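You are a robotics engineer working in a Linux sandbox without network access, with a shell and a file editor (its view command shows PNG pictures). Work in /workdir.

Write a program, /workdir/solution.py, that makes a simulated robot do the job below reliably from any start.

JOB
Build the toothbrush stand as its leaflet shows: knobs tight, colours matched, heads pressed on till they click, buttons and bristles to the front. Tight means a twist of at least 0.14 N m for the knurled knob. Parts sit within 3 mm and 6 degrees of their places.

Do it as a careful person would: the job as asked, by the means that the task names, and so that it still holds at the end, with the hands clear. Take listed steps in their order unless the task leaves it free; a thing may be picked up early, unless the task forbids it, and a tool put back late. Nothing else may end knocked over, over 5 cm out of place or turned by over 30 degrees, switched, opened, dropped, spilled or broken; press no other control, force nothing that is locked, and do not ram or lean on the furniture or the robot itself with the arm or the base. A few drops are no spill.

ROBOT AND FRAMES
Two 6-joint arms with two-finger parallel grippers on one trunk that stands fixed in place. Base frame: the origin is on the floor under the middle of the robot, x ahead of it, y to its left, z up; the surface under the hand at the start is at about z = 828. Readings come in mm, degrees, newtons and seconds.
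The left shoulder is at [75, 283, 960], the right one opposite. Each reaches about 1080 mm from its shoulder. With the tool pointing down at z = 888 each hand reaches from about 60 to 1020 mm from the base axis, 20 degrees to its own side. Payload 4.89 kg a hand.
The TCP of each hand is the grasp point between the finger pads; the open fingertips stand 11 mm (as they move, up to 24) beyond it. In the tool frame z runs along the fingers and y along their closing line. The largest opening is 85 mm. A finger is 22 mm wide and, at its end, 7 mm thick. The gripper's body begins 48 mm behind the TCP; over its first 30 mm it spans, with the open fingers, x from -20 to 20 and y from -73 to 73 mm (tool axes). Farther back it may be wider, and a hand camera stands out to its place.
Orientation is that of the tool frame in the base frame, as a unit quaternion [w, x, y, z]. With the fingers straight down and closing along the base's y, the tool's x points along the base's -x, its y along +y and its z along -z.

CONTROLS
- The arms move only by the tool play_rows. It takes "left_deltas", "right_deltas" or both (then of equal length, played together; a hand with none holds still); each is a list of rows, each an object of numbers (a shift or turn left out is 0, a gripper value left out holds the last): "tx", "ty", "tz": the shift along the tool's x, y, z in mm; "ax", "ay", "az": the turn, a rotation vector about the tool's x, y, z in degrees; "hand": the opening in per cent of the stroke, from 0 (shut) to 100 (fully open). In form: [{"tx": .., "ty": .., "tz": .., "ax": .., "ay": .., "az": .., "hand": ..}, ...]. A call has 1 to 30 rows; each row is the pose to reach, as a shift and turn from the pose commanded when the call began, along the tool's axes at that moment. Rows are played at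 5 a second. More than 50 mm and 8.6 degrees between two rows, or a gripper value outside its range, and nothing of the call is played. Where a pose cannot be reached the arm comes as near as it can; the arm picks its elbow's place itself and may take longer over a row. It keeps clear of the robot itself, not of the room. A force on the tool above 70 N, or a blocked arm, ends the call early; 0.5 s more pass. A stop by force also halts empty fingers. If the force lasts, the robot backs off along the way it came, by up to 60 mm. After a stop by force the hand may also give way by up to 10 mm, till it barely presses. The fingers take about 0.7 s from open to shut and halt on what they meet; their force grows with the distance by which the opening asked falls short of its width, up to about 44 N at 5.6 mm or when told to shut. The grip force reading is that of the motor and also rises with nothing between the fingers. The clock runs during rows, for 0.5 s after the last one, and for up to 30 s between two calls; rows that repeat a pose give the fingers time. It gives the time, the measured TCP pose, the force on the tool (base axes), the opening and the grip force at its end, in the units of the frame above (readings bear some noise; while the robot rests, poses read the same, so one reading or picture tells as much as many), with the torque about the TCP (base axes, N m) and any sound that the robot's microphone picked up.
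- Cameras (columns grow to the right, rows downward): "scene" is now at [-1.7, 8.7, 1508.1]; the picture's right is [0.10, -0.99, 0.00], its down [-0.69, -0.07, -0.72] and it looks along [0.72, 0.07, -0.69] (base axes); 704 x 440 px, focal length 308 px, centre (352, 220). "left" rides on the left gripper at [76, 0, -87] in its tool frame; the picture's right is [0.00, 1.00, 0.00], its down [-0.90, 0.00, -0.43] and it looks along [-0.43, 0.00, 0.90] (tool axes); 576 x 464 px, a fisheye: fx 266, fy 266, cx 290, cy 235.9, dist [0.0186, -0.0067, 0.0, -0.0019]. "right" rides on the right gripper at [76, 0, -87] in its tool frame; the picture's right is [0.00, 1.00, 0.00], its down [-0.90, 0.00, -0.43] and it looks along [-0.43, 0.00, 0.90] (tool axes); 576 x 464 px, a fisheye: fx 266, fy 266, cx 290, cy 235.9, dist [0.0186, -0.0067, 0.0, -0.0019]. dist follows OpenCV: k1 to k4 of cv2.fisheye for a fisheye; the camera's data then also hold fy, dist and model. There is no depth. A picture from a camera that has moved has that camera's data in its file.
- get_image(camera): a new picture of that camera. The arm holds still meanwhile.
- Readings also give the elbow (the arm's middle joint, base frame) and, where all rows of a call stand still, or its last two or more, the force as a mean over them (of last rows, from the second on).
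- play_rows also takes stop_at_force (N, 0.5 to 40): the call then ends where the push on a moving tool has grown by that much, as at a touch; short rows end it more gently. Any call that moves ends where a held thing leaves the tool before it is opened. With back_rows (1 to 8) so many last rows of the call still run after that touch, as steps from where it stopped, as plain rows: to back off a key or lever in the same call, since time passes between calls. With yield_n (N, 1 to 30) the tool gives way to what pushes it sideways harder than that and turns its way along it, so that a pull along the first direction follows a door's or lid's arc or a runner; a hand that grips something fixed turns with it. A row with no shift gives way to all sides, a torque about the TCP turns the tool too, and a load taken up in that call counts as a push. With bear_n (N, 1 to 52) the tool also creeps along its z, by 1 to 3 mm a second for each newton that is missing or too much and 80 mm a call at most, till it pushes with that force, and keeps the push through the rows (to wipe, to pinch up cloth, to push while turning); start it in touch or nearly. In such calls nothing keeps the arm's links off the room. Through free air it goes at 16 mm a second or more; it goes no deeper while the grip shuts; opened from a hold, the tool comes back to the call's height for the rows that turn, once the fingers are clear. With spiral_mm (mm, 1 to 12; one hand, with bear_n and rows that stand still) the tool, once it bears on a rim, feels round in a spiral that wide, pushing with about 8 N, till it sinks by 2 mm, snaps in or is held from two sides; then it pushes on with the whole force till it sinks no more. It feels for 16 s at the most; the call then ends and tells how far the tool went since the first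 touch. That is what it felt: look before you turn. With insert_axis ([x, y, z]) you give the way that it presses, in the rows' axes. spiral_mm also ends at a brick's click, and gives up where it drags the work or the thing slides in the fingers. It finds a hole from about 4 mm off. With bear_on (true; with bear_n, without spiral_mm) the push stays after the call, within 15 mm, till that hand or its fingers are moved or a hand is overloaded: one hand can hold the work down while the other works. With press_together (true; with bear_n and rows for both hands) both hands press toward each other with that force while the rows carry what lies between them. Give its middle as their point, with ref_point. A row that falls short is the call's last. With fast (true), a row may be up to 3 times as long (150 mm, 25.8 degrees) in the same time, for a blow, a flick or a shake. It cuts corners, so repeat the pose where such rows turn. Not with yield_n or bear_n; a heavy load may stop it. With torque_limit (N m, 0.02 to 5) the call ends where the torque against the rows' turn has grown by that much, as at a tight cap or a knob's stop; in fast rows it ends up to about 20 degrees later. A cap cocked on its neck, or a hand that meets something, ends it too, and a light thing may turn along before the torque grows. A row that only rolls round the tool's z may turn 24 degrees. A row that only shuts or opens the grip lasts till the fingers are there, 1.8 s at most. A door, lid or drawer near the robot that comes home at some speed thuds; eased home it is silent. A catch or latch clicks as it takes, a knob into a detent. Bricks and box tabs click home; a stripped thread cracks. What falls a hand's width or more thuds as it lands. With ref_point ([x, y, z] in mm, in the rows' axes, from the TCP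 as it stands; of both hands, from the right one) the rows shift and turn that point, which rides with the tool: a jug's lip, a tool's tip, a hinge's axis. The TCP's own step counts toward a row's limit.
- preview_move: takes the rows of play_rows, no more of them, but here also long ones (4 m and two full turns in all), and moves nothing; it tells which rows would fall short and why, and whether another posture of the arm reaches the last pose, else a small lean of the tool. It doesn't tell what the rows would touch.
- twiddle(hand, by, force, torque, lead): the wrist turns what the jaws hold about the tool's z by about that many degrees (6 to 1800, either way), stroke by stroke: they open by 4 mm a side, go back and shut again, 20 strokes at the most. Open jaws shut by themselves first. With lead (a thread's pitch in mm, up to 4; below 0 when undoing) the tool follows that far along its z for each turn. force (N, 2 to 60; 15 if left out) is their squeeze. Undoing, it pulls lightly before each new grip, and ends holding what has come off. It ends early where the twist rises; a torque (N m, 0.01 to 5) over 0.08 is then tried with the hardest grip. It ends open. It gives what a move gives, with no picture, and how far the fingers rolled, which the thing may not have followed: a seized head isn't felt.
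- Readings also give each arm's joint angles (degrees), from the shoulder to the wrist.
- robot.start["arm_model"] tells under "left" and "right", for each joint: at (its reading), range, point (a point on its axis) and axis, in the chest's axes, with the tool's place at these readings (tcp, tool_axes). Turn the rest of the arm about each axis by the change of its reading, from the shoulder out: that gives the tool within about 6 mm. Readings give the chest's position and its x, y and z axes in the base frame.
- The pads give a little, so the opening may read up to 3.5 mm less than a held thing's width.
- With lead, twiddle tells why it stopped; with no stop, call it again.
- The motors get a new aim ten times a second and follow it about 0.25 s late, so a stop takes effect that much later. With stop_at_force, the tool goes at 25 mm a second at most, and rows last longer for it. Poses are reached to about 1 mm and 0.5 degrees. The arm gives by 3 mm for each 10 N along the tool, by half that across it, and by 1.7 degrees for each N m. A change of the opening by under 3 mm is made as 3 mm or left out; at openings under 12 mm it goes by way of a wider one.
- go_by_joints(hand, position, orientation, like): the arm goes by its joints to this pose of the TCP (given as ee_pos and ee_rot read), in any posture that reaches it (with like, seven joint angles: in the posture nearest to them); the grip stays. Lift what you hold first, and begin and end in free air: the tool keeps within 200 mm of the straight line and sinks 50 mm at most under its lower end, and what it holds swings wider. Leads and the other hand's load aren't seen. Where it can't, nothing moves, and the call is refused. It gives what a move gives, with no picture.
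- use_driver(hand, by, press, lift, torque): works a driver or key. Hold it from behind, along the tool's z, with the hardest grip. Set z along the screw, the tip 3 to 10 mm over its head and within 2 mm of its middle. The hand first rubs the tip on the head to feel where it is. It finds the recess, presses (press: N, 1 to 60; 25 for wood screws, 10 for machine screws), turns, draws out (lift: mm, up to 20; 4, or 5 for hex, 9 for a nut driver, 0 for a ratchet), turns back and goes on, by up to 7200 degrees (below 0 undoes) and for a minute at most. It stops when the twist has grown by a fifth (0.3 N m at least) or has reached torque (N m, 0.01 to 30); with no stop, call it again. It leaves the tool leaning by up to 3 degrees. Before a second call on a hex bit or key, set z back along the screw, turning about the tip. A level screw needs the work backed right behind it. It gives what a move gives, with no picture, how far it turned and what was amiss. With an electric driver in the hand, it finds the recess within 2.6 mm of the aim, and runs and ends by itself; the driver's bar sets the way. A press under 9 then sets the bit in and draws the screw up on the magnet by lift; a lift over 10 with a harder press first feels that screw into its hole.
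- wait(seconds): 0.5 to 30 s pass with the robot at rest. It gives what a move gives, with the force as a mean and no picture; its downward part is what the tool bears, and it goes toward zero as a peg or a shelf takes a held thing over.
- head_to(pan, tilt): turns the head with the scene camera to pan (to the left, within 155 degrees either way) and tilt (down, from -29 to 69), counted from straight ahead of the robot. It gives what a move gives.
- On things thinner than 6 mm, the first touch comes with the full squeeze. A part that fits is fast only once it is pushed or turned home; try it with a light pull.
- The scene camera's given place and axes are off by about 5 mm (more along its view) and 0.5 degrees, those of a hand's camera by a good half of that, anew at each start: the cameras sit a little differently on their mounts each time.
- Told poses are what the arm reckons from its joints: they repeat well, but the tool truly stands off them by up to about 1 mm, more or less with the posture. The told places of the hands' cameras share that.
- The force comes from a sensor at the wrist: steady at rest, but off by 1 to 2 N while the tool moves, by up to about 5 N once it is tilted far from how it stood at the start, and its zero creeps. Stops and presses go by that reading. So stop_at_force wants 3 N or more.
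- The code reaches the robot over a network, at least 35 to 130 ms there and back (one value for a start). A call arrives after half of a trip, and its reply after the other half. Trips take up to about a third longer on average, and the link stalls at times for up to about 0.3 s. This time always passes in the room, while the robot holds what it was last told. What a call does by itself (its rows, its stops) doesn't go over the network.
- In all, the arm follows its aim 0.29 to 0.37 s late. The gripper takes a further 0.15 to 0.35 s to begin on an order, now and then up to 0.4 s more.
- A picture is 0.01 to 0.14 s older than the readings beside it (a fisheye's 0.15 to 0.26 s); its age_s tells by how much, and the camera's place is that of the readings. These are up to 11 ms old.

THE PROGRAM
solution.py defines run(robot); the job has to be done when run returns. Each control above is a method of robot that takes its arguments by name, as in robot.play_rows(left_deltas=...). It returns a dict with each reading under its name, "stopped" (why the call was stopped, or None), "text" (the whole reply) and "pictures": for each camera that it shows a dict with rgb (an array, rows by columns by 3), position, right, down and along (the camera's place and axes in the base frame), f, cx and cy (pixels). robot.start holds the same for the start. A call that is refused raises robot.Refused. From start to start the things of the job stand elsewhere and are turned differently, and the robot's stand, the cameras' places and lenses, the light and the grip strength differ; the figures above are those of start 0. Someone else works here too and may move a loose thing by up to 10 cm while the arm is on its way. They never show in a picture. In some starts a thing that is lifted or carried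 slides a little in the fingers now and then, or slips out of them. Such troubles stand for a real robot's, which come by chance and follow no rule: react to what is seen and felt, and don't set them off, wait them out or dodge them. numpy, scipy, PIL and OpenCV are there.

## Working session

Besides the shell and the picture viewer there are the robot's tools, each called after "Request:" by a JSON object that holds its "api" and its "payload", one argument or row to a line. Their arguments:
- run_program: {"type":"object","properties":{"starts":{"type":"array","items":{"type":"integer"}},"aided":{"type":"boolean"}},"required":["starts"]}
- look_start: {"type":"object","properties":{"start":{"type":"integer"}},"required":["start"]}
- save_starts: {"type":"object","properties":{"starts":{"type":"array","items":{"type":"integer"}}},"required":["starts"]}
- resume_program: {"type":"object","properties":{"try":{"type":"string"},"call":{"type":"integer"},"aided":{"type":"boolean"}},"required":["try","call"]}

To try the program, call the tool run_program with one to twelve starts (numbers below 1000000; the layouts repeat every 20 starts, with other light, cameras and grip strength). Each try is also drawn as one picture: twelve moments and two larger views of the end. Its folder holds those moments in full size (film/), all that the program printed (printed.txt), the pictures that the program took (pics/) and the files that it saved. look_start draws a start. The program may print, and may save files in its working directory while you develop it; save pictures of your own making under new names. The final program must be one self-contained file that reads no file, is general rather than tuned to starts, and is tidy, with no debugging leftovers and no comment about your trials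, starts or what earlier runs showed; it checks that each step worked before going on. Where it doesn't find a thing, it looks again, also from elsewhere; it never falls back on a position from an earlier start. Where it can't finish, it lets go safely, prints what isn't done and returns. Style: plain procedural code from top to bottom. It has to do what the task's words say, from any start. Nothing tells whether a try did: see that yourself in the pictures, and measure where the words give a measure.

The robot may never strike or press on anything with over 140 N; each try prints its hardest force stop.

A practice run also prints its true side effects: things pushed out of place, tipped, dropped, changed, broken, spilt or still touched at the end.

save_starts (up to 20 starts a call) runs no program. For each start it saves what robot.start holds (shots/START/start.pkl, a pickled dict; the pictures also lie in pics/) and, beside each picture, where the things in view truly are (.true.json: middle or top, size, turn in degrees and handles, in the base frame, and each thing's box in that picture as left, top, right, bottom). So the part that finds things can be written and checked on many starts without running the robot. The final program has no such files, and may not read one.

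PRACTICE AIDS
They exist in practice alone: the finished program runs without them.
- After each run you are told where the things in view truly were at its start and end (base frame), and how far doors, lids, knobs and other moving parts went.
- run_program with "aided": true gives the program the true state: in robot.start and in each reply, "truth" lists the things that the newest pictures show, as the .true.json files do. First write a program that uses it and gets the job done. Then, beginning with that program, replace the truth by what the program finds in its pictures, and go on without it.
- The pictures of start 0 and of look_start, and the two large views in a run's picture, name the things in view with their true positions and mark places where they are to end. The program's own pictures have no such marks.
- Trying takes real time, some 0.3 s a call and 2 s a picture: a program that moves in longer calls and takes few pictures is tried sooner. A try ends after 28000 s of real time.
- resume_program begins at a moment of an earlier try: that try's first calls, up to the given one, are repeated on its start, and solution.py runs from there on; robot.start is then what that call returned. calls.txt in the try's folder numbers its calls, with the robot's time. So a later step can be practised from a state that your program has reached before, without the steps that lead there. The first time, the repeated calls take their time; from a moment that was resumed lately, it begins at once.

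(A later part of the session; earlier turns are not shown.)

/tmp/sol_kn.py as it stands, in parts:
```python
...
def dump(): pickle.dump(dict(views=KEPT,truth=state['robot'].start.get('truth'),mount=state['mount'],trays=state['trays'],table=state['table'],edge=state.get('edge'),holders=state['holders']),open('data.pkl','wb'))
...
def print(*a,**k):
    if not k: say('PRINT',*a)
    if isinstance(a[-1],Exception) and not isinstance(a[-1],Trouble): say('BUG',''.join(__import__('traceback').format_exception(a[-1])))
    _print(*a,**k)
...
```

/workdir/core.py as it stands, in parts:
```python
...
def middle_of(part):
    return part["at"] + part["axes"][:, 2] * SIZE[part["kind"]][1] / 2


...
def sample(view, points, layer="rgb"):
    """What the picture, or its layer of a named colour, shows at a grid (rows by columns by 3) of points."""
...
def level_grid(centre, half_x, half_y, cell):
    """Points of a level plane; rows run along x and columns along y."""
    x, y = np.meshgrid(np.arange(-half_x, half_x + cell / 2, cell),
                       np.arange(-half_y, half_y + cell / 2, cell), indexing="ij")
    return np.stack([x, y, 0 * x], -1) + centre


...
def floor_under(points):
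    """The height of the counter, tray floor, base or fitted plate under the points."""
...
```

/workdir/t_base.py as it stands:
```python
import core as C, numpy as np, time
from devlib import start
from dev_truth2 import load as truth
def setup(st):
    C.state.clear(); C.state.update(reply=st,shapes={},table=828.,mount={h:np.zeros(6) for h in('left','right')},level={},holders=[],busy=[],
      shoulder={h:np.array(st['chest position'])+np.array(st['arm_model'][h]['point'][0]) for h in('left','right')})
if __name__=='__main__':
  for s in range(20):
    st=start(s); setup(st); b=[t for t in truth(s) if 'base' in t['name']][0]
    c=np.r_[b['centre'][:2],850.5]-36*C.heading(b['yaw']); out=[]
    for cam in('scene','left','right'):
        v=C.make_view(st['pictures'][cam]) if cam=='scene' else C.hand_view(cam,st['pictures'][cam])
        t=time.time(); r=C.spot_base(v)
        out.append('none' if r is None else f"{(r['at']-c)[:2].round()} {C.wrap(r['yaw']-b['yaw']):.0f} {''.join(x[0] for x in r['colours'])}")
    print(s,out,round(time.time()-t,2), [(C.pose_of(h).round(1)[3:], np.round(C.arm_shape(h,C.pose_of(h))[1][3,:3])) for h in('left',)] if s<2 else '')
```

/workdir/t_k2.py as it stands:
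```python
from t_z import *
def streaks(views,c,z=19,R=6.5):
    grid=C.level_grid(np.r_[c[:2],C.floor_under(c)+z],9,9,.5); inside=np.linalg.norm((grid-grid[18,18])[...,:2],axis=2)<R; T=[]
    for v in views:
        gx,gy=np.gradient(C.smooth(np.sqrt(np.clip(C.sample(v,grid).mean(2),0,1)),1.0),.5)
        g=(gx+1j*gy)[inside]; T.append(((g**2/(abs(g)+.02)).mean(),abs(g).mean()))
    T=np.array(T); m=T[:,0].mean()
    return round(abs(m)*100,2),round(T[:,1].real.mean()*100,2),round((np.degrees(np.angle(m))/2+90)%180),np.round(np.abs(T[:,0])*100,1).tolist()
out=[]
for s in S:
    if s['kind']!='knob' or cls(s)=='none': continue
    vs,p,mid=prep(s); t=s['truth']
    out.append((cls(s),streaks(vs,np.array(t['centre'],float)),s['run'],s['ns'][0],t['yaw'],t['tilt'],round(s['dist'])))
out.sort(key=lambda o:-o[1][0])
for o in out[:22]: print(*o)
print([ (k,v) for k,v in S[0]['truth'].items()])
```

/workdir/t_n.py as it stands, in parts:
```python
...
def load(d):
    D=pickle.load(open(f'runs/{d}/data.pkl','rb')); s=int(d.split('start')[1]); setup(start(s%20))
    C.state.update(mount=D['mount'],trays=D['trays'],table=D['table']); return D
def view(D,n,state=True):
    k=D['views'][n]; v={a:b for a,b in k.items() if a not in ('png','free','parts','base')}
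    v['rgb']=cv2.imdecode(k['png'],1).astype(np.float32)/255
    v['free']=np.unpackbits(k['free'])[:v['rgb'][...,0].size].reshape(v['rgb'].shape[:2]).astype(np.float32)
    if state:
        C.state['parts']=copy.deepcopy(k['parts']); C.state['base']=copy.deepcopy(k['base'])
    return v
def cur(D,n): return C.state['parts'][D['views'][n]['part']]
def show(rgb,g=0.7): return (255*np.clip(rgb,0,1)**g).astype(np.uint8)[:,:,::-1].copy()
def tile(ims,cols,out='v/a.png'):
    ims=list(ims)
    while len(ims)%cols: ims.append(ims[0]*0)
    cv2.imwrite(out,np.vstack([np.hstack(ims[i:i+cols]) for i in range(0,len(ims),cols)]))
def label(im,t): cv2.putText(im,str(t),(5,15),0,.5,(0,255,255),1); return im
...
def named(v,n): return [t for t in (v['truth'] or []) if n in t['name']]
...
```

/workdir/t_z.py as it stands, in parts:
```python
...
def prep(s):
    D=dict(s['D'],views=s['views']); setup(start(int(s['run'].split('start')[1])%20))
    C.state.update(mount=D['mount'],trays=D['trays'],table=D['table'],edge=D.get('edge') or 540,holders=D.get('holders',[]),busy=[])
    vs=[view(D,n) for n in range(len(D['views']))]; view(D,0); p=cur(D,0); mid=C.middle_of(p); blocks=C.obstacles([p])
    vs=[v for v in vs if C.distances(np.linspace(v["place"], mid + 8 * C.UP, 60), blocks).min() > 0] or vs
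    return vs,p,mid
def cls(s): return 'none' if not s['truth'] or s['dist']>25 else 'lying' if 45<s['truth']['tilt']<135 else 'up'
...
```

Request:
{"api": "run_program", "payload": {
  "starts": [276,277,278,279,280,281,282,283],
  "aided": true
}}

```text
start 276: the program ran to its end; ended at 429 s after 213 calls; force stops 0; side effects: none; picture: runs/050_start276/film.png
truly, at the start (base frame, mm): toothbrush stand base middle [741.0, 22.0, 876.0], turned -87.0 degrees; spacer tube middle [691.0, 348.0, 859.0], turned -90.0 degrees; spacer tube middle [658.0, 464.0, 859.0], turned 14.0 degrees; bamboo rack plate middle [744.0, 352.0, 850.0], turned -92.0 degrees; rinsing beaker middle [647.0, 291.0, 874.0], turned -92.0 degrees; blue brush handle middle [714.0, -321.0, 907.0], turned -90.0 degrees; pink brush handle middle [714.0, -197.0, 907.0], turned -90.0 degrees; green brush handle middle [714.0, -383.0, 907.0], turned -90.0 degrees; orange brush handle middle [714.0, -259.0, 907.0], turned -90.0 degrees; knurled knob middle [625.0, 386.0, 841.0], turned -92.0 degrees; knurled knob middle [680.0, 384.0, 841.0], turned -92.0 degrees; blue brush head middle [617.0, -259.0, 866.0], turned -90.0 degrees; pink brush head middle [617.0, -383.0, 866.0], turned -90.0 degrees; green brush head middle [617.0, -197.0, 866.0], turned -90.0 degrees; orange brush head middle [617.0, -321.0, 866.0], turned -90.0 degrees; toothbrush tray middle [664.0, -290.0, 841.0], turned -90.0 degrees
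truly, at the end (base frame, mm): toothbrush stand base middle [741.0, 22.0, 876.0], turned -87.0 degrees; spacer tube middle [746.0, -48.0, 877.0], turned -90.0 degrees; spacer tube middle [734.0, 164.0, 877.0], turned 13.0 degrees; bamboo rack plate middle [740.0, 58.0, 909.0], turned -87.0 degrees; rinsing beaker middle [647.0, 291.0, 874.0], turned -92.0 degrees; blue brush handle middle [714.0, -321.0, 907.0], turned -90.0 degrees; pink brush handle middle [714.0, -197.0, 907.0], turned -90.0 degrees; green brush handle middle [714.0, -383.0, 907.0], turned -90.0 degrees; orange brush handle middle [714.0, -259.0, 907.0], turned -90.0 degrees; knurled knob middle [745.0, -48.0, 927.0], turned -26.0 degrees; knurled knob middle [733.0, 164.0, 927.0], turned -42.0 degrees; blue brush head middle [617.0, -259.0, 866.0], turned -90.0 degrees; pink brush head middle [617.0, -383.0, 866.0], turned -90.0 degrees; green brush head middle [617.0, -197.0, 866.0], turned -90.0 degrees; orange brush head middle [617.0, -321.0, 866.0], turned -90.0 degrees; toothbrush tray middle [664.0, -290.0, 841.0], turned -90.0 degrees
Mishap: the fingers missed the knob
Not done: blue handle, pink handle, green handle, orange handle, blue head, pink head, green head, orange head, beaker

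start 277: the program ran to its end; ended at 288 s after 152 calls; force stops 0; side effects: none; picture: runs/050_start277/film.png
truly, at the start (base frame, mm): toothbrush stand base middle [656.0, 17.0, 876.0], turned 128.0 degrees; spacer tube middle [626.0, 454.0, 859.0], turned -99.0 degrees; spacer tube middle [669.0, 351.0, 859.0], turned 86.0 degrees; bamboo rack plate middle [731.0, 346.0, 850.0], turned -99.0 degrees; rinsing beaker middle [594.0, 311.0, 874.0], turned -132.0 degrees; blue brush handle middle [721.0, -332.0, 907.0], turned -84.0 degrees; pink brush handle middle [709.0, -209.0, 907.0], turned -84.0 degrees; green brush handle middle [727.0, -394.0, 907.0], turned -84.0 degrees; orange brush handle middle [715.0, -271.0, 907.0], turned -84.0 degrees; knurled knob middle [600.0, 412.0, 841.0], turned -157.0 degrees; knurled knob middle [674.0, 404.0, 841.0], turned 110.0 degrees; blue brush head middle [618.0, -280.0, 866.0], turned -84.0 degrees; pink brush head middle [631.0, -404.0, 866.0], turned -84.0 degrees; green brush head middle [612.0, -219.0, 866.0], turned -84.0 degrees; orange brush head middle [624.0, -342.0, 866.0], turned -84.0 degrees; stand parts tray middle [666.0, 356.0, 837.0], turned -99.0 degrees
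truly, at the end (base frame, mm): toothbrush stand base middle [654.0, 16.0, 876.0], turned 128.0 degrees; spacer tube middle [741.0, -97.0, 877.0], turned -89.0 degrees; spacer tube middle [612.0, 72.0, 877.0], turned 92.0 degrees; bamboo rack plate middle [676.0, -13.0, 909.0], turned -53.0 degrees; rinsing beaker middle [594.0, 311.0, 874.0], turned -132.0 degrees; blue brush handle middle [721.0, -332.0, 907.0], turned -84.0 degrees; pink brush handle middle [709.0, -209.0, 907.0], turned -84.0 degrees; green brush handle middle [727.0, -394.0, 907.0], turned -84.0 degrees; orange brush handle middle [715.0, -271.0, 907.0], turned -84.0 degrees; knurled knob middle [741.0, -96.0, 927.0], turned -106.0 degrees; knurled knob middle [612.0, 72.0, 927.0], turned 174.0 degrees; blue brush head middle [618.0, -280.0, 866.0], turned -84.0 degrees; pink brush head middle [631.0, -404.0, 866.0], turned -84.0 degrees; green brush head middle [612.0, -219.0, 866.0], turned -84.0 degrees; orange brush head middle [624.0, -342.0, 866.0], turned -84.0 degrees; stand parts tray middle [666.0, 356.0, 837.0], turned -99.0 degrees
Not done: blue handle, pink handle, green handle, orange handle, blue head, pink head, green head, orange head, beaker

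start 278: the program ran to its end; ended at 403 s after 203 calls; force stops 0; side effects: none; picture: runs/050_start278/film.png
truly, at the start (base frame, mm): toothbrush stand base middle [729.0, -23.0, 876.0], turned 100.0 degrees; spacer tube middle [639.0, 404.0, 859.0], turned -44.0 degrees; spacer tube middle [681.0, 366.0, 859.0], turned 43.0 degrees; bamboo rack plate middle [730.0, 296.0, 850.0], turned -95.0 degrees; rinsing beaker middle [617.0, 245.0, 874.0], turned -50.0 degrees; blue brush handle middle [710.0, -376.0, 907.0], turned -93.0 degrees; pink brush handle middle [717.0, -252.0, 907.0], turned -93.0 degrees; green brush handle middle [706.0, -438.0, 907.0], turned -93.0 degrees; orange brush handle middle [713.0, -314.0, 907.0], turned -93.0 degrees; knurled knob middle [613.0, 336.0, 841.0], turned -95.0 degrees; knurled knob middle [668.0, 332.0, 841.0], turned -95.0 degrees; blue brush head middle [616.0, -308.0, 866.0], turned -93.0 degrees; pink brush head middle [609.0, -432.0, 866.0], turned -93.0 degrees; green brush head middle [620.0, -246.0, 866.0], turned -93.0 degrees; orange brush head middle [613.0, -370.0, 866.0], turned -93.0 degrees; toothbrush tray middle [662.0, -342.0, 841.0], turned -93.0 degrees
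truly, at the end (base frame, mm): toothbrush stand base middle [729.0, -23.0, 876.0], turned 100.0 degrees; spacer tube middle [755.0, -162.0, 877.0], turned -75.0 degrees; spacer tube middle [717.0, 47.0, 877.0], turned 44.0 degrees; bamboo rack plate middle [736.0, -57.0, 909.0], turned -80.0 degrees; rinsing beaker middle [617.0, 245.0, 874.0], turned -50.0 degrees; blue brush handle middle [710.0, -376.0, 907.0], turned -93.0 degrees; pink brush handle middle [717.0, -252.0, 907.0], turned -93.0 degrees; green brush handle middle [706.0, -438.0, 907.0], turned -93.0 degrees; orange brush handle middle [713.0, -314.0, 907.0], turned -93.0 degrees; knurled knob middle [754.0, -162.0, 927.0], turned -46.0 degrees; knurled knob middle [716.0, 46.0, 927.0], turned -46.0 degrees; blue brush head middle [616.0, -308.0, 866.0], turned -93.0 degrees; pink brush head middle [609.0, -432.0, 866.0], turned -93.0 degrees; green brush head middle [620.0, -246.0, 866.0], turned -93.0 degrees; orange brush head middle [613.0, -370.0, 866.0], turned -93.0 degrees; toothbrush tray middle [662.0, -342.0, 841.0], turned -93.0 degrees
Not done: blue handle, pink handle, green handle, orange handle, blue head, pink head, green head, orange head, beaker

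start 279: the program ran to its end; ended at 583 s after 347 calls; force stops 0; side effects: none; picture: runs/050_start279/film.png
truly, at the start (base frame, mm): toothbrush stand base middle [756.0, 86.0, 876.0], turned -89.0 degrees; spacer tube middle [653.0, 287.0, 859.0], turned -26.0 degrees; spacer tube middle [646.0, 400.0, 859.0], turned 180.0 degrees; bamboo rack plate middle [784.0, 415.0, 850.0], turned -86.0 degrees; rinsing beaker middle [714.0, 376.0, 874.0], turned 91.0 degrees; blue brush handle middle [761.0, -280.0, 907.0], turned -93.0 degrees; pink brush handle middle [768.0, -156.0, 907.0], turned -93.0 degrees; green brush handle middle [758.0, -342.0, 907.0], turned -93.0 degrees; orange brush handle middle [765.0, -218.0, 907.0], turned -93.0 degrees; knurled knob middle [662.0, 436.0, 841.0], turned -86.0 degrees; knurled knob middle [717.0, 440.0, 841.0], turned -86.0 degrees; blue brush head middle [668.0, -213.0, 866.0], turned -93.0 degrees; pink brush head middle [661.0, -337.0, 866.0], turned -93.0 degrees; green brush head middle [671.0, -151.0, 866.0], turned -93.0 degrees; orange brush head middle [664.0, -275.0, 866.0], turned -93.0 degrees; toothbrush tray middle [713.0, -246.0, 841.0], turned -93.0 degrees
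truly, at the end (base frame, mm): toothbrush stand base middle [756.0, 86.0, 876.0], turned -89.0 degrees; spacer tube middle [753.0, 228.0, 877.0], turned -27.0 degrees; spacer tube middle [758.0, 16.0, 877.0], turned -180.0 degrees; bamboo rack plate middle [756.0, 122.0, 909.0], turned -88.0 degrees; rinsing beaker middle [714.0, 376.0, 874.0], turned 91.0 degrees; blue brush handle middle [761.0, -280.0, 907.0], turned -93.0 degrees; pink brush handle middle [768.0, -156.0, 907.0], turned -93.0 degrees; green brush handle middle [758.0, -342.0, 907.0], turned -93.0 degrees; orange brush handle middle [765.0, -218.0, 907.0], turned -93.0 degrees; knurled knob middle [662.0, 436.0, 841.0], turned -86.0 degrees; knurled knob middle [738.0, 238.0, 922.0], turned -22.0 degrees; blue brush head middle [668.0, -213.0, 866.0], turned -93.0 degrees; pink brush head middle [661.0, -337.0, 866.0], turned -93.0 degrees; green brush head middle [671.0, -151.0, 866.0], turned -93.0 degrees; orange brush head middle [664.0, -275.0, 866.0], turned -93.0 degrees
truly, parts that move: top centre bench drawer slides from 0 (shut) to 380 (open) mm: 0 at the start, 0 to 0 on the way, 0 at the end; ultraviolet box lid turns from 0 (shut) to 100 (open) degrees: -0 at the start, -0 to -0 on the way, -0 at the end
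Mishap: the knob does not go into its place
Mishap: the knob does not go into its place
Not done: knob, knob, blue handle, pink handle, green handle, orange handle, blue head, pink head, green head, orange head, beaker

start 280: the program ran to its end; ended at 589 s after 293 calls; force stops 0; side effects: none; picture: runs/050_start280/film.png
truly, at the start (base frame, mm): toothbrush stand base middle [659.0, 78.0, 876.0], turned -86.0 degrees; spacer tube middle [650.0, 508.0, 859.0], turned -160.0 degrees; spacer tube middle [627.0, 396.0, 859.0], turned 177.0 degrees; bamboo rack plate middle [743.0, 390.0, 850.0], turned -94.0 degrees; rinsing beaker middle [632.0, 307.0, 874.0], turned 148.0 degrees; blue brush handle middle [699.0, -291.0, 907.0], turned -88.0 degrees; pink brush handle middle [694.0, -168.0, 907.0], turned -88.0 degrees; green brush handle middle [702.0, -353.0, 907.0], turned -88.0 degrees; orange brush handle middle [696.0, -229.0, 907.0], turned -88.0 degrees; knurled knob middle [625.0, 428.0, 841.0], turned -94.0 degrees; knurled knob middle [680.0, 424.0, 841.0], turned -94.0 degrees; blue brush head middle [599.0, -234.0, 866.0], turned -88.0 degrees; pink brush head middle [605.0, -357.0, 866.0], turned -88.0 degrees; green brush head middle [597.0, -172.0, 866.0], turned -88.0 degrees; orange brush head middle [602.0, -296.0, 866.0], turned -88.0 degrees; stand parts tray middle [678.0, 394.0, 837.0], turned -94.0 degrees
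truly, at the end (base frame, mm): toothbrush stand base middle [659.0, 78.0, 876.0], turned -86.0 degrees; spacer tube middle [650.0, 220.0, 877.0], turned -176.0 degrees; spacer tube middle [663.0, 9.0, 877.0], turned 177.0 degrees; bamboo rack plate middle [657.0, 115.0, 909.0], turned -86.0 degrees; rinsing beaker middle [632.0, 307.0, 874.0], turned 148.0 degrees; blue brush handle middle [699.0, -291.0, 907.0], turned -88.0 degrees; pink brush handle middle [694.0, -168.0, 907.0], turned -88.0 degrees; green brush handle middle [702.0, -353.0, 907.0], turned -88.0 degrees; orange brush handle middle [696.0, -229.0, 907.0], turned -88.0 degrees; knurled knob middle [625.0, 428.0, 841.0], turned -94.0 degrees; knurled knob middle [702.0, 423.0, 843.0], turned 59.0 degrees; blue brush head middle [599.0, -234.0, 866.0], turned -88.0 degrees; pink brush head middle [605.0, -357.0, 866.0], turned -88.0 degrees; green brush head middle [597.0, -172.0, 866.0], turned -88.0 degrees; orange brush head middle [602.0, -296.0, 866.0], turned -88.0 degrees; stand parts tray middle [678.0, 394.0, 837.0], turned -94.0 degrees
truly, parts that move: ultraviolet box lid turns from 0 (shut) to 100 (open) degrees: -0 at the start, -0 to -0 on the way, -0 at the end; ultraviolet box start button slides from 0 (shut) to 3 (open) mm: -0 at the start, -0 to -0 on the way, -0 at the end
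Mishap: the fingers missed the knob
Mishap: the fingers missed the knob
Not done: knob, knob, blue handle, pink handle, green handle, orange handle, blue head, pink head, green head, orange head, beaker

start 281: the program ran to its end; ended at 830 s after 453 calls; force stops 0; side effects: none; picture: runs/050_start281/film.png
truly, at the start (base frame, mm): toothbrush stand base middle [698.0, 24.0, 876.0], turned -98.0 degrees; spacer tube middle [699.0, 336.0, 859.0], turned -21.0 degrees; spacer tube middle [712.0, 416.0, 859.0], turned -11.0 degrees; bamboo rack plate middle [789.0, 356.0, 850.0], turned -87.0 degrees; rinsing beaker middle [684.0, 265.0, 874.0], turned 55.0 degrees; blue brush handle middle [755.0, -346.0, 907.0], turned -91.0 degrees; pink brush handle middle [756.0, -222.0, 907.0], turned -91.0 degrees; green brush handle middle [754.0, -408.0, 907.0], turned -91.0 degrees; orange brush handle middle [756.0, -284.0, 907.0], turned -91.0 degrees; knurled knob middle [674.0, 394.0, 841.0], turned 22.0 degrees; knurled knob middle [722.0, 382.0, 841.0], turned -87.0 degrees; blue brush head middle [659.0, -282.0, 866.0], turned -91.0 degrees; pink brush head middle [657.0, -406.0, 866.0], turned -91.0 degrees; green brush head middle [659.0, -220.0, 866.0], turned -91.0 degrees; orange brush head middle [658.0, -344.0, 866.0], turned -91.0 degrees; toothbrush tray middle [705.0, -314.0, 841.0], turned -91.0 degrees
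truly, at the end (base frame, mm): toothbrush stand base middle [699.0, 24.0, 876.0], turned -99.0 degrees; spacer tube middle [690.0, -45.0, 877.0], turned -36.0 degrees; spacer tube middle [720.0, 164.0, 877.0], turned -11.0 degrees; bamboo rack plate middle [705.0, 59.0, 909.0], turned -98.0 degrees; rinsing beaker middle [685.0, 265.0, 874.0], turned 55.0 degrees; blue brush handle middle [755.0, -346.0, 907.0], turned -91.0 degrees; pink brush handle middle [756.0, -222.0, 907.0], turned -91.0 degrees; green brush handle middle [754.0, -408.0, 907.0], turned -91.0 degrees; orange brush handle middle [756.0, -284.0, 907.0], turned -91.0 degrees; knurled knob middle [695.0, 358.0, 843.0], turned 92.0 degrees; knurled knob middle [720.0, 164.0, 927.0], turned -38.0 degrees; blue brush head middle [659.0, -282.0, 866.0], turned -91.0 degrees; pink brush head middle [657.0, -406.0, 866.0], turned -91.0 degrees; green brush head middle [659.0, -220.0, 866.0], turned -91.0 degrees; orange brush head middle [658.0, -344.0, 866.0], turned -91.0 degrees
truly, parts that move: ultraviolet box lid turns from 0 (shut) to 100 (open) degrees: -0 at the start, -0 to -0 on the way, -0 at the end; ultraviolet box start button slides from 0 (shut) to 3 (open) mm: -0 at the start, -0 to -0 on the way, -0 at the end
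Mishap: the knob does not go into its place
Mishap: the knob does not go into its place
Mishap: the fingers missed the knob
Mishap: the fingers missed the knob
Not done: knob, blue handle, pink handle, green handle, orange handle, blue head, pink head, green head, orange head, beaker

start 282: the program ran to its end; ended at 403 s after 216 calls; force stops 0; side effects: none; picture: runs/050_start282/film.png
truly, at the start (base frame, mm): toothbrush stand base middle [778.0, 24.0, 876.0], turned -88.0 degrees; spacer tube middle [696.0, 457.0, 859.0], turned -92.0 degrees; spacer tube middle [777.0, 463.0, 859.0], turned -164.0 degrees; bamboo rack plate middle [835.0, 358.0, 850.0], turned -88.0 degrees; rinsing beaker middle [713.0, 313.0, 874.0], turned -47.0 degrees; blue brush handle middle [810.0, -336.0, 907.0], turned -92.0 degrees; pink brush handle middle [814.0, -212.0, 907.0], turned -92.0 degrees; green brush handle middle [808.0, -398.0, 907.0], turned -92.0 degrees; orange brush handle middle [812.0, -274.0, 907.0], turned -92.0 degrees; knurled knob middle [714.0, 383.0, 841.0], turned -88.0 degrees; knurled knob middle [769.0, 386.0, 841.0], turned -88.0 degrees; blue brush head middle [715.0, -271.0, 866.0], turned -92.0 degrees; pink brush head middle [711.0, -395.0, 866.0], turned -92.0 degrees; green brush head middle [717.0, -209.0, 866.0], turned -92.0 degrees; orange brush head middle [713.0, -333.0, 866.0], turned -92.0 degrees; toothbrush tray middle [761.0, -304.0, 841.0], turned -92.0 degrees
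truly, at the end (base frame, mm): toothbrush stand base middle [777.0, 24.0, 876.0], turned -89.0 degrees; spacer tube middle [774.0, 165.0, 877.0], turned -46.0 degrees; spacer tube middle [779.0, -47.0, 877.0], turned 165.0 degrees; bamboo rack plate middle [776.0, 59.0, 909.0], turned -89.0 degrees; rinsing beaker middle [713.0, 313.0, 874.0], turned -47.0 degrees; blue brush handle middle [810.0, -336.0, 907.0], turned -92.0 degrees; pink brush handle middle [814.0, -212.0, 907.0], turned -92.0 degrees; green brush handle middle [808.0, -398.0, 907.0], turned -92.0 degrees; orange brush handle middle [812.0, -274.0, 907.0], turned -92.0 degrees; knurled knob middle [779.0, -46.0, 927.0], turned -68.0 degrees; knurled knob middle [774.0, 166.0, 927.0], turned -42.0 degrees; blue brush head middle [715.0, -271.0, 866.0], turned -92.0 degrees; pink brush head middle [711.0, -395.0, 866.0], turned -92.0 degrees; green brush head middle [717.0, -209.0, 866.0], turned -92.0 degrees; orange brush head middle [713.0, -333.0, 866.0], turned -92.0 degrees
Mishap: the left hand was stopped: stopped in row 15 (left hand): the held thing left the tool; the commanded pose is now the measured one
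Not done: blue handle, pink handle, green handle, orange handle, blue head, pink head, green head, orange head, beaker

start 283: the program ran to its end; ended at 492 s after 235 calls; force stops 0; side effects: none; picture: runs/050_start283/film.png
truly, at the start (base frame, mm): toothbrush stand base middle [663.0, 84.0, 876.0], turned -100.0 degrees; spacer tube middle [581.0, 507.0, 859.0], turned -170.0 degrees; spacer tube middle [527.0, 470.0, 859.0], turned 162.0 degrees; bamboo rack plate middle [682.0, 411.0, 850.0], turned -86.0 degrees; rinsing beaker middle [610.0, 336.0, 874.0], turned 62.0 degrees; blue brush handle middle [668.0, -275.0, 907.0], turned -94.0 degrees; pink brush handle middle [677.0, -152.0, 907.0], turned -94.0 degrees; green brush handle middle [663.0, -337.0, 907.0], turned -94.0 degrees; orange brush handle middle [672.0, -214.0, 907.0], turned -94.0 degrees; knurled knob middle [560.0, 432.0, 841.0], turned -86.0 degrees; knurled knob middle [615.0, 436.0, 841.0], turned -86.0 degrees; blue brush head middle [576.0, -207.0, 866.0], turned -94.0 degrees; pink brush head middle [567.0, -330.0, 866.0], turned -94.0 degrees; green brush head middle [580.0, -145.0, 866.0], turned -94.0 degrees; orange brush head middle [571.0, -268.0, 866.0], turned -94.0 degrees; toothbrush tray middle [620.0, -241.0, 841.0], turned -94.0 degrees
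truly, at the end (base frame, mm): toothbrush stand base middle [663.0, 83.0, 876.0], turned -100.0 degrees; spacer tube middle [688.0, 223.0, 877.0], turned -171.0 degrees; spacer tube middle [652.0, 14.0, 877.0], turned 162.0 degrees; bamboo rack plate middle [669.0, 118.0, 909.0], turned -100.0 degrees; rinsing beaker middle [610.0, 336.0, 874.0], turned 62.0 degrees; blue brush handle middle [668.0, -275.0, 907.0], turned -94.0 degrees; pink brush handle middle [677.0, -152.0, 907.0], turned -94.0 degrees; green brush handle middle [663.0, -337.0, 907.0], turned -94.0 degrees; orange brush handle middle [672.0, -214.0, 907.0], turned -94.0 degrees; knurled knob middle [651.0, 14.0, 927.0], turned -11.0 degrees; knurled knob middle [687.0, 223.0, 927.0], turned -103.0 degrees; blue brush head middle [576.0, -207.0, 866.0], turned -94.0 degrees; pink brush head middle [567.0, -330.0, 866.0], turned -94.0 degrees; green brush head middle [580.0, -145.0, 866.0], turned -94.0 degrees; orange brush head middle [571.0, -268.0, 866.0], turned -94.0 degrees; stand parts tray middle [617.0, 406.0, 837.0], turned -86.0 degrees
Not done: blue handle, pink handle, green handle, orange handle, blue head, pink head, green head, orange head, beaker
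```

```bash
cd /workdir; for s in 276 278 280; do echo == $s; sed -n '/DROPPED/,$p' runs/050_start$s/out.txt | grep -v " stand \|poise\|roll\| find \| inspect" | cut -c1-190 | head -48; done
```

```text
== 276
 257.3 DROPPED knob 4 [([631.0, 71.0, 839.0], -133.0, 86), ([733.0, 164.0, 927.0], -42.0, 0)]
 257.3 INSTALL knob 106.0 cpu 18
 288.6  lying knob True [637.6, 65.6, 839.3] [-0.72, 0.69, 0.0] err [0.1, 0.8, 0.3] yaw -0.6 lean 90.0/86 0.47(85) v50
 288.6   dark 0 0.82
 288.6   dark 18.0 0.12
 288.6  examined True err [0.1, 0.8, 0.3] yaw -0.6 lean 90.0/86 [-0.72, 0.69, 0.0]
 288.6  plan ('left', [616.0, 86.0, 858.0, -44.0, -35.0], 60, [592.0, -7.0, 828.0], 0)
 299.3  took True [616.3, 86.2, 858.3, -43.4, -34.9] F=[1.0, -2.2, 2.7] op=21.1
 309.2  down 4 N left 14.2 [601.3, 10.0, 858.1, 59.9, 55.1] F=[2.6, -4.3, 3.1] op=21.1
 344.0  lying knob False [591.5, -7.2, 828.3]  err [0.5, -0.2, 0.3] yaw 45.1 lean 0.0/0 0.83(150) v58
 344.0   dark 0 0.3
 344.0   dark 18.0 0.03
 344.0  examined True err [0.0, -0.2, 0.3] yaw 45.1 lean 0.0/0 [-0.0, -0.0, 1.0]
 344.0  plan ('left', [591.0, -7.0, 855.0, 0.0, 0.0], 0, [746.0, -47.0, 919.0], 0)
 353.4   ! take the fingers missed the knob 
 353.4 PRINT Mishap: the fingers missed the knob
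 353.4 RECOVER [590.9, -7.3, 855.5, -0.2, -0.1] F=[-0.2, 0.2, 0.9] op=0.0
 389.0  lying knob False [543.5, 40.4, 828.3]  err [-0.5, 0.4, 0.3] yaw 42.1 lean 0.0/0 0.81(145) v66
 389.0   dark 0 0.3
 389.0   dark 18.0 0.05
 389.0  examined True err [-0.6, 0.4, 0.3] yaw 42.1 lean 0.0/0 [-0.0, -0.0, 1.0]
 389.0  plan ('left', [543.0, 40.0, 855.0, 0.0, 0.0], 0, [746.0, -47.0, 919.0], 0)
 398.4  took True [543.7, 40.9, 854.8, 0.1, -0.2] F=[0.8, 0.3, 0.8] op=22.1
 405.6  grip [0.3, 0.1, 25.4] err [0.1, 0.5, 1.1] yaw 42.1 lean 0.2/0 1.00(19) v67
 408.4  down 4 N left 4.2 [745.0, -47.7, 945.9, -0.5, -0.1] F=[-0.1, 0.4, 0.6] op=21.6
 428.5 PRINT Not done: blue handle, pink handle, green handle, orange handle, blue head, pink head, green head, orange head, beaker
 428.5 END
== 278
 268.4 DROPPED knob 4 [([620.0, 4.0, 839.0], -62.0, 90), ([716.0, 46.0, 927.0], -46.0, 0)]
 268.4 INSTALL knob -106.0 cpu 19
 299.5  lying knob True [613.1, -1.8, 840.0] [0.85, 0.53, 0.0] err [0.8, -1.0, 1.0] yaw -176.2 lean 90.0/90 0.47(85) v48
 299.5   dark 0 0.05
 299.5   dark 18.0 0.94
 299.5  examined True err [0.8, -1.0, 1.0] yaw -176.2 lean 90.0/90 [-0.85, -0.53, -0.0]
 299.5  plan ('left', [603.0, -8.0, 858.0, 32.0, -35.0], 75, [582.0, -1.0, 829.0], 0)
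 311.6  took True [602.9, -7.9, 859.1, 31.9, -35.2] F=[-0.5, -0.5, 2.2] op=21.6
 320.9  down 4 N left 14.1 [587.6, 17.5, 859.1, 74.8, 54.7] F=[-0.6, 0.3, 1.4] op=21.3
 356.3  lying knob False [582.3, -1.3, 829.0]  err [0.3, -0.3, 1.0] yaw -100.3 lean 0.0/0 0.87(156) v56
 356.3   dark 0 0.3
 356.3   dark 18.0 0.04
 356.3  examined True err [0.5, -0.3, 1.0] yaw -100.3 lean 0.0/0 [-0.0, 0.0, 1.0]
 356.3  plan ('right', [582.0, -1.0, 856.0, -0.0, 0.0], 0, [754.0, -163.0, 920.0], 0)
 369.5  took True [582.5, -1.5, 856.4, -0.5, -0.3] F=[1.3, 0.0, 1.0] op=21.6
 378.1  grip [0.1, 0.4, 26.3] err [1.0, -0.3, 0.2] yaw -101.8 lean 0.1/0 1.00(19) v57
 382.3  down 4 N left 2.0 [755.1, -162.9, 945.4, -0.1, -0.3] F=[1.1, 0.3, 1.2] op=21.6
 402.6 PRINT Not done: blue handle, pink handle, green handle, orange handle, blue head, pink head, green head, orange head, beaker
 402.6 END
== 280
 237.5 DROPPED knob 4 [([625.0, 428.0, 841.0], -94.0, 0), ([701.0, 424.0, 843.0], 74.0, 86)]
 237.5 INSTALL knob -106.0 cpu 17
 268.8  lying knob False [700.9, 423.3, 832.5]  err [-0.1, -0.7, -1.5] yaw -3.3 lean 0.0/86 0.51(91) v51
 268.8   dark 0 0.3
 268.8   dark 18.0 0.0
 268.8  examined True err [0.3, -0.4, -1.5] yaw -3.3 lean 0.0/86 [-0.0, -0.0, 1.0]
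 268.8  plan ('left', [701.0, 424.0, 859.0, 26.0, 0.0], 15, [648.0, 219.0, 919.0], 0)
 279.4   ! take the fingers missed the knob 
 279.4 PRINT Mishap: the fingers missed the knob
 279.4 RECOVER [701.2, 423.6, 860.0, 25.9, 0.0] F=[-0.4, 0.0, 0.4] op=26.0
 315.5  lying knob False [700.6, 422.7, 832.5]  err [-0.4, -1.3, -1.5] yaw -3.3 lean 0.0/86 0.51(91) v59
 315.5   dark 0 0.3
 315.5   dark 18.0 0.0
 315.5  examined True err [0.5, -0.0, -1.5] yaw -3.3 lean 0.0/86 [-0.0, 0.0, 1.0]
 315.5  plan ('left', [702.0, 424.0, 859.0, 56.0, 0.0], 30, [648.0, 219.0, 919.0], 0)
 328.0   ! take the fingers missed the knob 
 328.0 PRINT Mishap: the fingers missed the knob
 328.0 RECOVER [701.9, 424.0, 859.6, 55.7, -0.2] F=[-0.5, -0.2, -0.2] op=18.1
 365.3  lying knob False [622.7, 433.3, 841.4]  err [-2.3, 5.3, 9.4] yaw 164.7 lean 0.0/0 0.74(134) v67
 365.3  examined False err [-2.3, 5.3, 9.4] yaw 164.7 lean 0.0/0 [-0.0, 0.0, 1.0]
 365.3  lying knob False [622.7, 433.3, 841.4]  err [-2.3, 5.3, 9.4] yaw 164.7 lean 0.0/0 0.62(67) 0.56(61) 0.42(30) 0.33(24) 0.30(32) v67
 379.1  lying knob False 0.0   0.79(85) 0.56(61) 0.35(38) v70
 411.9  lying knob False [621.5, 422.5, 843.0]  err [-3.5, -5.5, 11.0] yaw 164.7 lean 0.0/0 0.76(137) v78
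 411.9  examined False err [-3.5, -5.5, 11.0] yaw 164.7 lean 0.0/0 [0.0, 0.0, 1.0]
 411.9  lying knob False [621.5, 422.5, 843.0]  err [-3.5, -5.5, 11.0] yaw 164.7 lean 0.0/0 0.25(19) 0.58(63) 0.70(76) 0.39(42) 0.25(27) 0.29(31) v78
 424.9  lying knob False 0.0   0.60(65) 0.59(64) 0.32(23) 0.46(33) v81
 436.1  lying knob False 0.0   0.58(63) 0.30(32) 0.24(26) 0.25(27) 0.27(29) 0.35(38) v84
 467.8  lying knob False [662.2, 246.7, 828.5]  err [-39.8, -176.3, -5.5] yaw 11.7 lean 0.0/86 0.34(49) 0.33(47) v92
 467.8  examined False err [-39.8, -176.3, -5.5] yaw 11.7 lean 0.0/86 [-0.0, -0.0, 1.0]
 467.8  lying knob False [662.2, 246.7, 828.5]  err [-39.8, -176.3, -5.5] yaw 11.7 lean 0.0/86 0.58(63) 0.30(32) 0.32(35) 0.19(21) 0.56(61) 0.31(33) v92
 480.6  lying knob False 0.0   0.50(54) 0.34(37) 0.24(26) 0.36(39) 0.41(44) 0.34(37) v95
 512.4  lying knob False [666.8, 182.8, 914.0]  err [-35.2, -240.2, 80.0] yaw 11.7 lean 0.0/86 0.33(59) 0.29(53) v103
 512.4  examined False err [-35.2, -240.2, 80.0] yaw 11.7 lean 0.0/86 [0.0, -0.0, 1.0]
 512.4  lying knob False [666.8, 182.8, 914.0]  err [-35.2, -240.2, 80.0] yaw 11.7 lean 0.0/86 0.50(41) 0.29(31) 0.38(41) 0.52(56) 0.32(35) 0.37(40) v103
 528.8  lying knob False 0.0   0.72(78) 0.41(44) 0.60(65) 0.54(58) 0.47(51) 0.44(48) v106
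 561.2  lying knob False [617.8, -43.4, 841.3]  err [-7.2, -471.4, 9.3] yaw 164.7 lean 0.0/0  v114
 561.2  examined False err [-7.2, -471.4, 9.3] yaw 164.7 lean 0.0/0 [0.0, -0.0, 1.0]
 561.2  lying knob False [617.8, -43.4, 841.3]  err [-7.2, -471.4, 9.3] yaw 164.7 lean 0.0/0 0.35(38) 0.44(47) 0.45(49) 0.44(48) 0.42(45) v114
 574.6  lying knob False 0.0   0.70(76) 0.55(59) 0.46(50) 0.52(56) 0.43(46) 0.58(63) v117
 585.8  lying knob False 0.0   0.35(38) v120
 589.3 PRINT Not done: knob, knob, blue handle, pink handle, green handle, orange handle, blue head, pink head, green head, orange head, beaker
 589.3 END
```

```bash
cd /workdir && for s in 277 279 281 282 283; do echo == $s; grep -h "DROPPED\|examined\|Mishap\|no drop" runs/050_start$s/out.txt | cut -c1-150 | head -16; done
cat > t_k6.py <<'EOF'
from t_n import *
import glob
S=pickle.load(open('exam.pkl','rb')); print(S[0].keys(), S[0]['D'].keys(), S[0]['ns'])
EOF
python t_k6.py
```

```text
== 277
== 279
 204.6 DROPPED knob 4 [([662.0, 436.0, 841.0], -86.0, 0), ([636.0, 160.0, 839.0], 64.0, 86)]
 235.2  examined True err [0.7, 1.1, -1.4] yaw -5.1 lean 0.0/86 [-0.0, 0.0, 1.0]
 301.8 PRINT Mishap: the knob does not go into its place
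 382.1 PRINT Mishap: the knob does not go into its place
 452.0  examined False err [-36.4, -27.1, -79.7] yaw 81.7 lean 0.0/180 [0.0, 0.0, 1.0]
 506.6  examined False err [-32.6, -156.1, -79.0] yaw 81.7 lean 0.0/180 [0.0, -0.0, 1.0]
== 281
 235.0 DROPPED knob 4 [([712.0, 395.0, 843.0], 88.0, 90), ([720.0, 164.0, 927.0], -38.0, 0)]
 266.5  examined True err [0.7, -0.3, -0.0] yaw 178.2 lean 90.0/90 [1.0, -0.07, -0.0]
 332.4  examined True err [-0.4, 1.8, -2.0] yaw -176.0 lean 0.0/86 [0.0, 0.0, 1.0]
 403.1 PRINT Mishap: the knob does not go into its place
 480.2 PRINT Mishap: the knob does not go into its place
 527.9  examined True err [0.5, -0.6, -0.0] yaw -3.4 lean 90.0/90 [0.96, -0.27, -0.0]
 587.0  examined True err [0.4, 0.7, -2.0] yaw -2.8 lean 0.0/90 [-0.0, 0.0, 1.0]
 597.4 PRINT Mishap: the fingers missed the knob
 633.5  examined True err [0.3, 0.4, -2.0] yaw -2.8 lean 0.0/90 [-0.0, 0.0, 1.0]
 641.6 PRINT Mishap: the fingers missed the knob
 733.0  examined False err [-4.0, 1.0, 2.5] yaw 128.2 lean 0.0/0 [0.0, -0.0, 1.0]
 777.1  examined False err [-5.0, -5.0, 4.7] yaw 128.2 lean 0.0/0 [-0.0, -0.0, 1.0]
== 282
 184.0 PRINT Mishap: the left hand was stopped: stopped in row 15 (left hand): the held thing left the tool; the commanded pose is now the measured on
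 221.0  examined True err [-0.8, -0.3, -0.3] yaw -0.2 lean 5.8/174 [0.01, -0.1, 0.99]
 299.1  examined True err [0.1, -0.8, -1.1] yaw 2.0 lean 0.0/0 [-0.0, 0.0, 1.0]
== 283
 202.3 DROPPED knob 4 [([560.0, 432.0, 841.0], -86.0, 0), ([576.0, 162.0, 839.0], 133.0, 86)]
 234.5  examined True err [0.6, -0.2, 0.2] yaw -1.5 lean 90.0/86 [-0.75, -0.66, -0.0]
 293.0  examined True err [-0.5, 0.2, 0.2] yaw -44.9 lean 0.0/0 [-0.0, -0.0, 1.0]
 362.8 DROPPED knob 4 [([580.0, 60.0, 839.0], -90.0, 86), ([687.0, 223.0, 927.0], -103.0, 0)]
 394.6  examined True err [1.1, 0.7, 0.2] yaw -177.1 lean 90.0/86 [-1.0, -0.05, -0.0]
 451.5  examined True err [-0.6, 0.5, 0.2] yaw -134.8 lean 0.0/0 [-0.0, 0.0, 1.0]
dict_keys(['run', 'ns', 'views', 'truth', 'dist', 'kind', 'D']) dict_keys(['truth', 'mount', 'trays', 'table']) [31, 32, 33, 34, 35]
```

```bash
cd /workdir && cat > t_k6.py <<'EOF'
from t_n import *
import glob,re
S=pickle.load(open('exam.pkl','rb')); S=[s for s in S if not s['run'].startswith('050')]
for d in sorted(glob.glob('runs/050_*')):
    run=d.split('/')[1]; D=load(run); V=D['views']; n=0
    while n<len(V):
        if 'examine' in V[n]['tag']:
            m=n
            while m<len(V) and 'examine' in V[m]['tag'] and m-n<5: m+=1
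            view(D,n); p=cur(D,n) if V[n]['part'] is not None else None
            if p and p['kind']=='knob':
                mid=C.middle_of(p); ts=[t for k in range(n,m) for t in named(V[k],'knob')]
                t=min(ts,key=lambda t:np.linalg.norm(t['centre']-mid)) if ts else None
                S.append(dict(run=run,ns=list(range(n,m)),views=V[n:m],truth=t,dist=np.linalg.norm(t['centre']-mid) if t else 999,kind='knob',D={k:v for k,v in D.items() if k!='views'}))
            n=m
        else: n+=1
pickle.dump(S,open('exam.pkl','wb'))
EOF
python t_k6.py; python t_k2.py | grep "^lying\|050" | cut -c1-150
cat > t_k7.py <<'EOF'
from t_z import *
ims=[]
for s in S:
    if s['kind']=='knob' and cls(s)=='lying' and s['run'].startswith('050') and (s['run'][-3:],s['ns'][0]) not in []:
        vs,p,mid=prep(s); c=np.array(s['truth']['centre'],float); row=[]
        for v in vs:
            g=C.level_grid(np.r_[c[:2],C.floor_under(c)+16],24,24,.25); im=show(C.sample(v,g).astype(np.float32),.8)[::-1,::-1].copy(); row.append(label(im,f"{s['run'][-3:]} {s['ns'][0]} y{s['truth']['yaw']:.0f}"))
        while len(row)<5: row.append(row[0]*0)
        ims+=row
tile(ims[:60],10)
EOF
python t_k7.py
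```

```text
lying (np.float32(4.97), np.float32(8.1), 90, [6.199999809265137, 3.9000000953674316, 7.699999809265137, 2.299999952316284]) 028_start122 49 176.0 86 
lying (np.float32(4.59), np.float32(7.41), 86, [5.099999904632568, 7.599999904632568, 2.700000047683716, 3.299999952316284]) 028_start122 70 -94.0 86 
lying (np.float32(4.54), np.float32(7.23), 137, [5.900000095367432, 5.5, 4.800000190734863, 3.9000000953674316, 2.700000047683716]) 050_start276 46 -1
lying (np.float32(4.28), np.float32(7.82), 31, [4.400000095367432, 1.7000000476837158, 7.300000190734863, 4.400000095367432, 3.9000000953674316]) 050_
lying (np.float32(4.12), np.float32(7.31), 42, [3.200000047683716, 4.0, 6.400000095367432, 5.0, 2.200000047683716]) 050_start283 38 133.0 86 2
lying (np.float32(3.7), np.float32(7.45), 150, [5.599999904632568, 1.0, 4.900000095367432, 3.200000047683716, 4.199999809265137]) 047_start271 99 62.0
lying (np.float32(3.6), np.float32(6.85), 150, [7.400000095367432, 3.0999999046325684, 1.2999999523162842, 1.600000023841858, 4.800000190734863]) 047_
lying (np.float32(3.46), np.float32(6.11), 85, [2.200000047683716, 5.099999904632568, 5.599999904632568, 2.4000000953674316, 2.299999952316284]) 028_s
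lying (np.float32(3.44), np.float32(7.26), 149, [5.5, 1.899999976158142, 5.0, 1.399999976158142, 4.0]) 047_start271 107 62.0 86 3
lying (np.float32(3.21), np.float32(6.53), 163, [6.300000190734863, 1.7000000476837158, 4.400000095367432, 1.100000023841858, 3.0]) 047_start271 120 7
lying (np.float32(3.13), np.float32(6.22), 163, [3.200000047683716, 2.5, 4.400000095367432, 2.5999999046325684]) 050_start281 70 -102.0 90 2
lying (np.float32(2.81), np.float32(6.01), 165, [6.099999904632568, 1.100000023841858, 3.799999952316284, 1.100000023841858, 2.299999952316284]) 047_s
lying (np.float32(2.59), np.float32(5.86), 4, [0.8999999761581421, 5.099999904632568, 0.8999999761581421, 3.799999952316284]) 050_start283 57 -90.0 86
lying (np.float32(2.21), np.float32(4.76), 176, [3.0, 1.100000023841858, 5.0, 0.800000011920929, 1.5]) 050_start281 43 88.0 90 2
lying (np.float32(2.21), np.float32(4.79), 5, [1.7999999523162842, 2.4000000953674316, 3.799999952316284, 2.0, 1.2999999523162842]) 050_start281 51 -9
lying (np.float32(2.14), np.float32(5.76), 158, [3.0999999046325684, 1.5, 1.399999976158142, 1.2000000476837158, 3.700000047683716]) 050_start280 55 7
lying (np.float32(2.12), np.float32(5.86), 161, [3.4000000953674316, 1.2000000476837158, 1.399999976158142, 1.100000023841858, 3.799999952316284]) 050
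lying (np.float32(1.98), np.float32(4.78), 180, [2.0999999046325684, 1.7000000476837158, 3.700000047683716, 0.800000011920929, 1.600000023841858]) 050
lying (np.float32(1.77), np.float32(4.35), 180, [2.0999999046325684, 1.399999976158142, 3.299999952316284, 0.800000011920929, 1.2999999523162842]) 050
lying (np.float32(0.93), np.float32(3.86), 145, [1.100000023841858, 0.6000000238418579, 1.7000000476837158, 1.100000023841858, 0.4000000059604645]) 05
```

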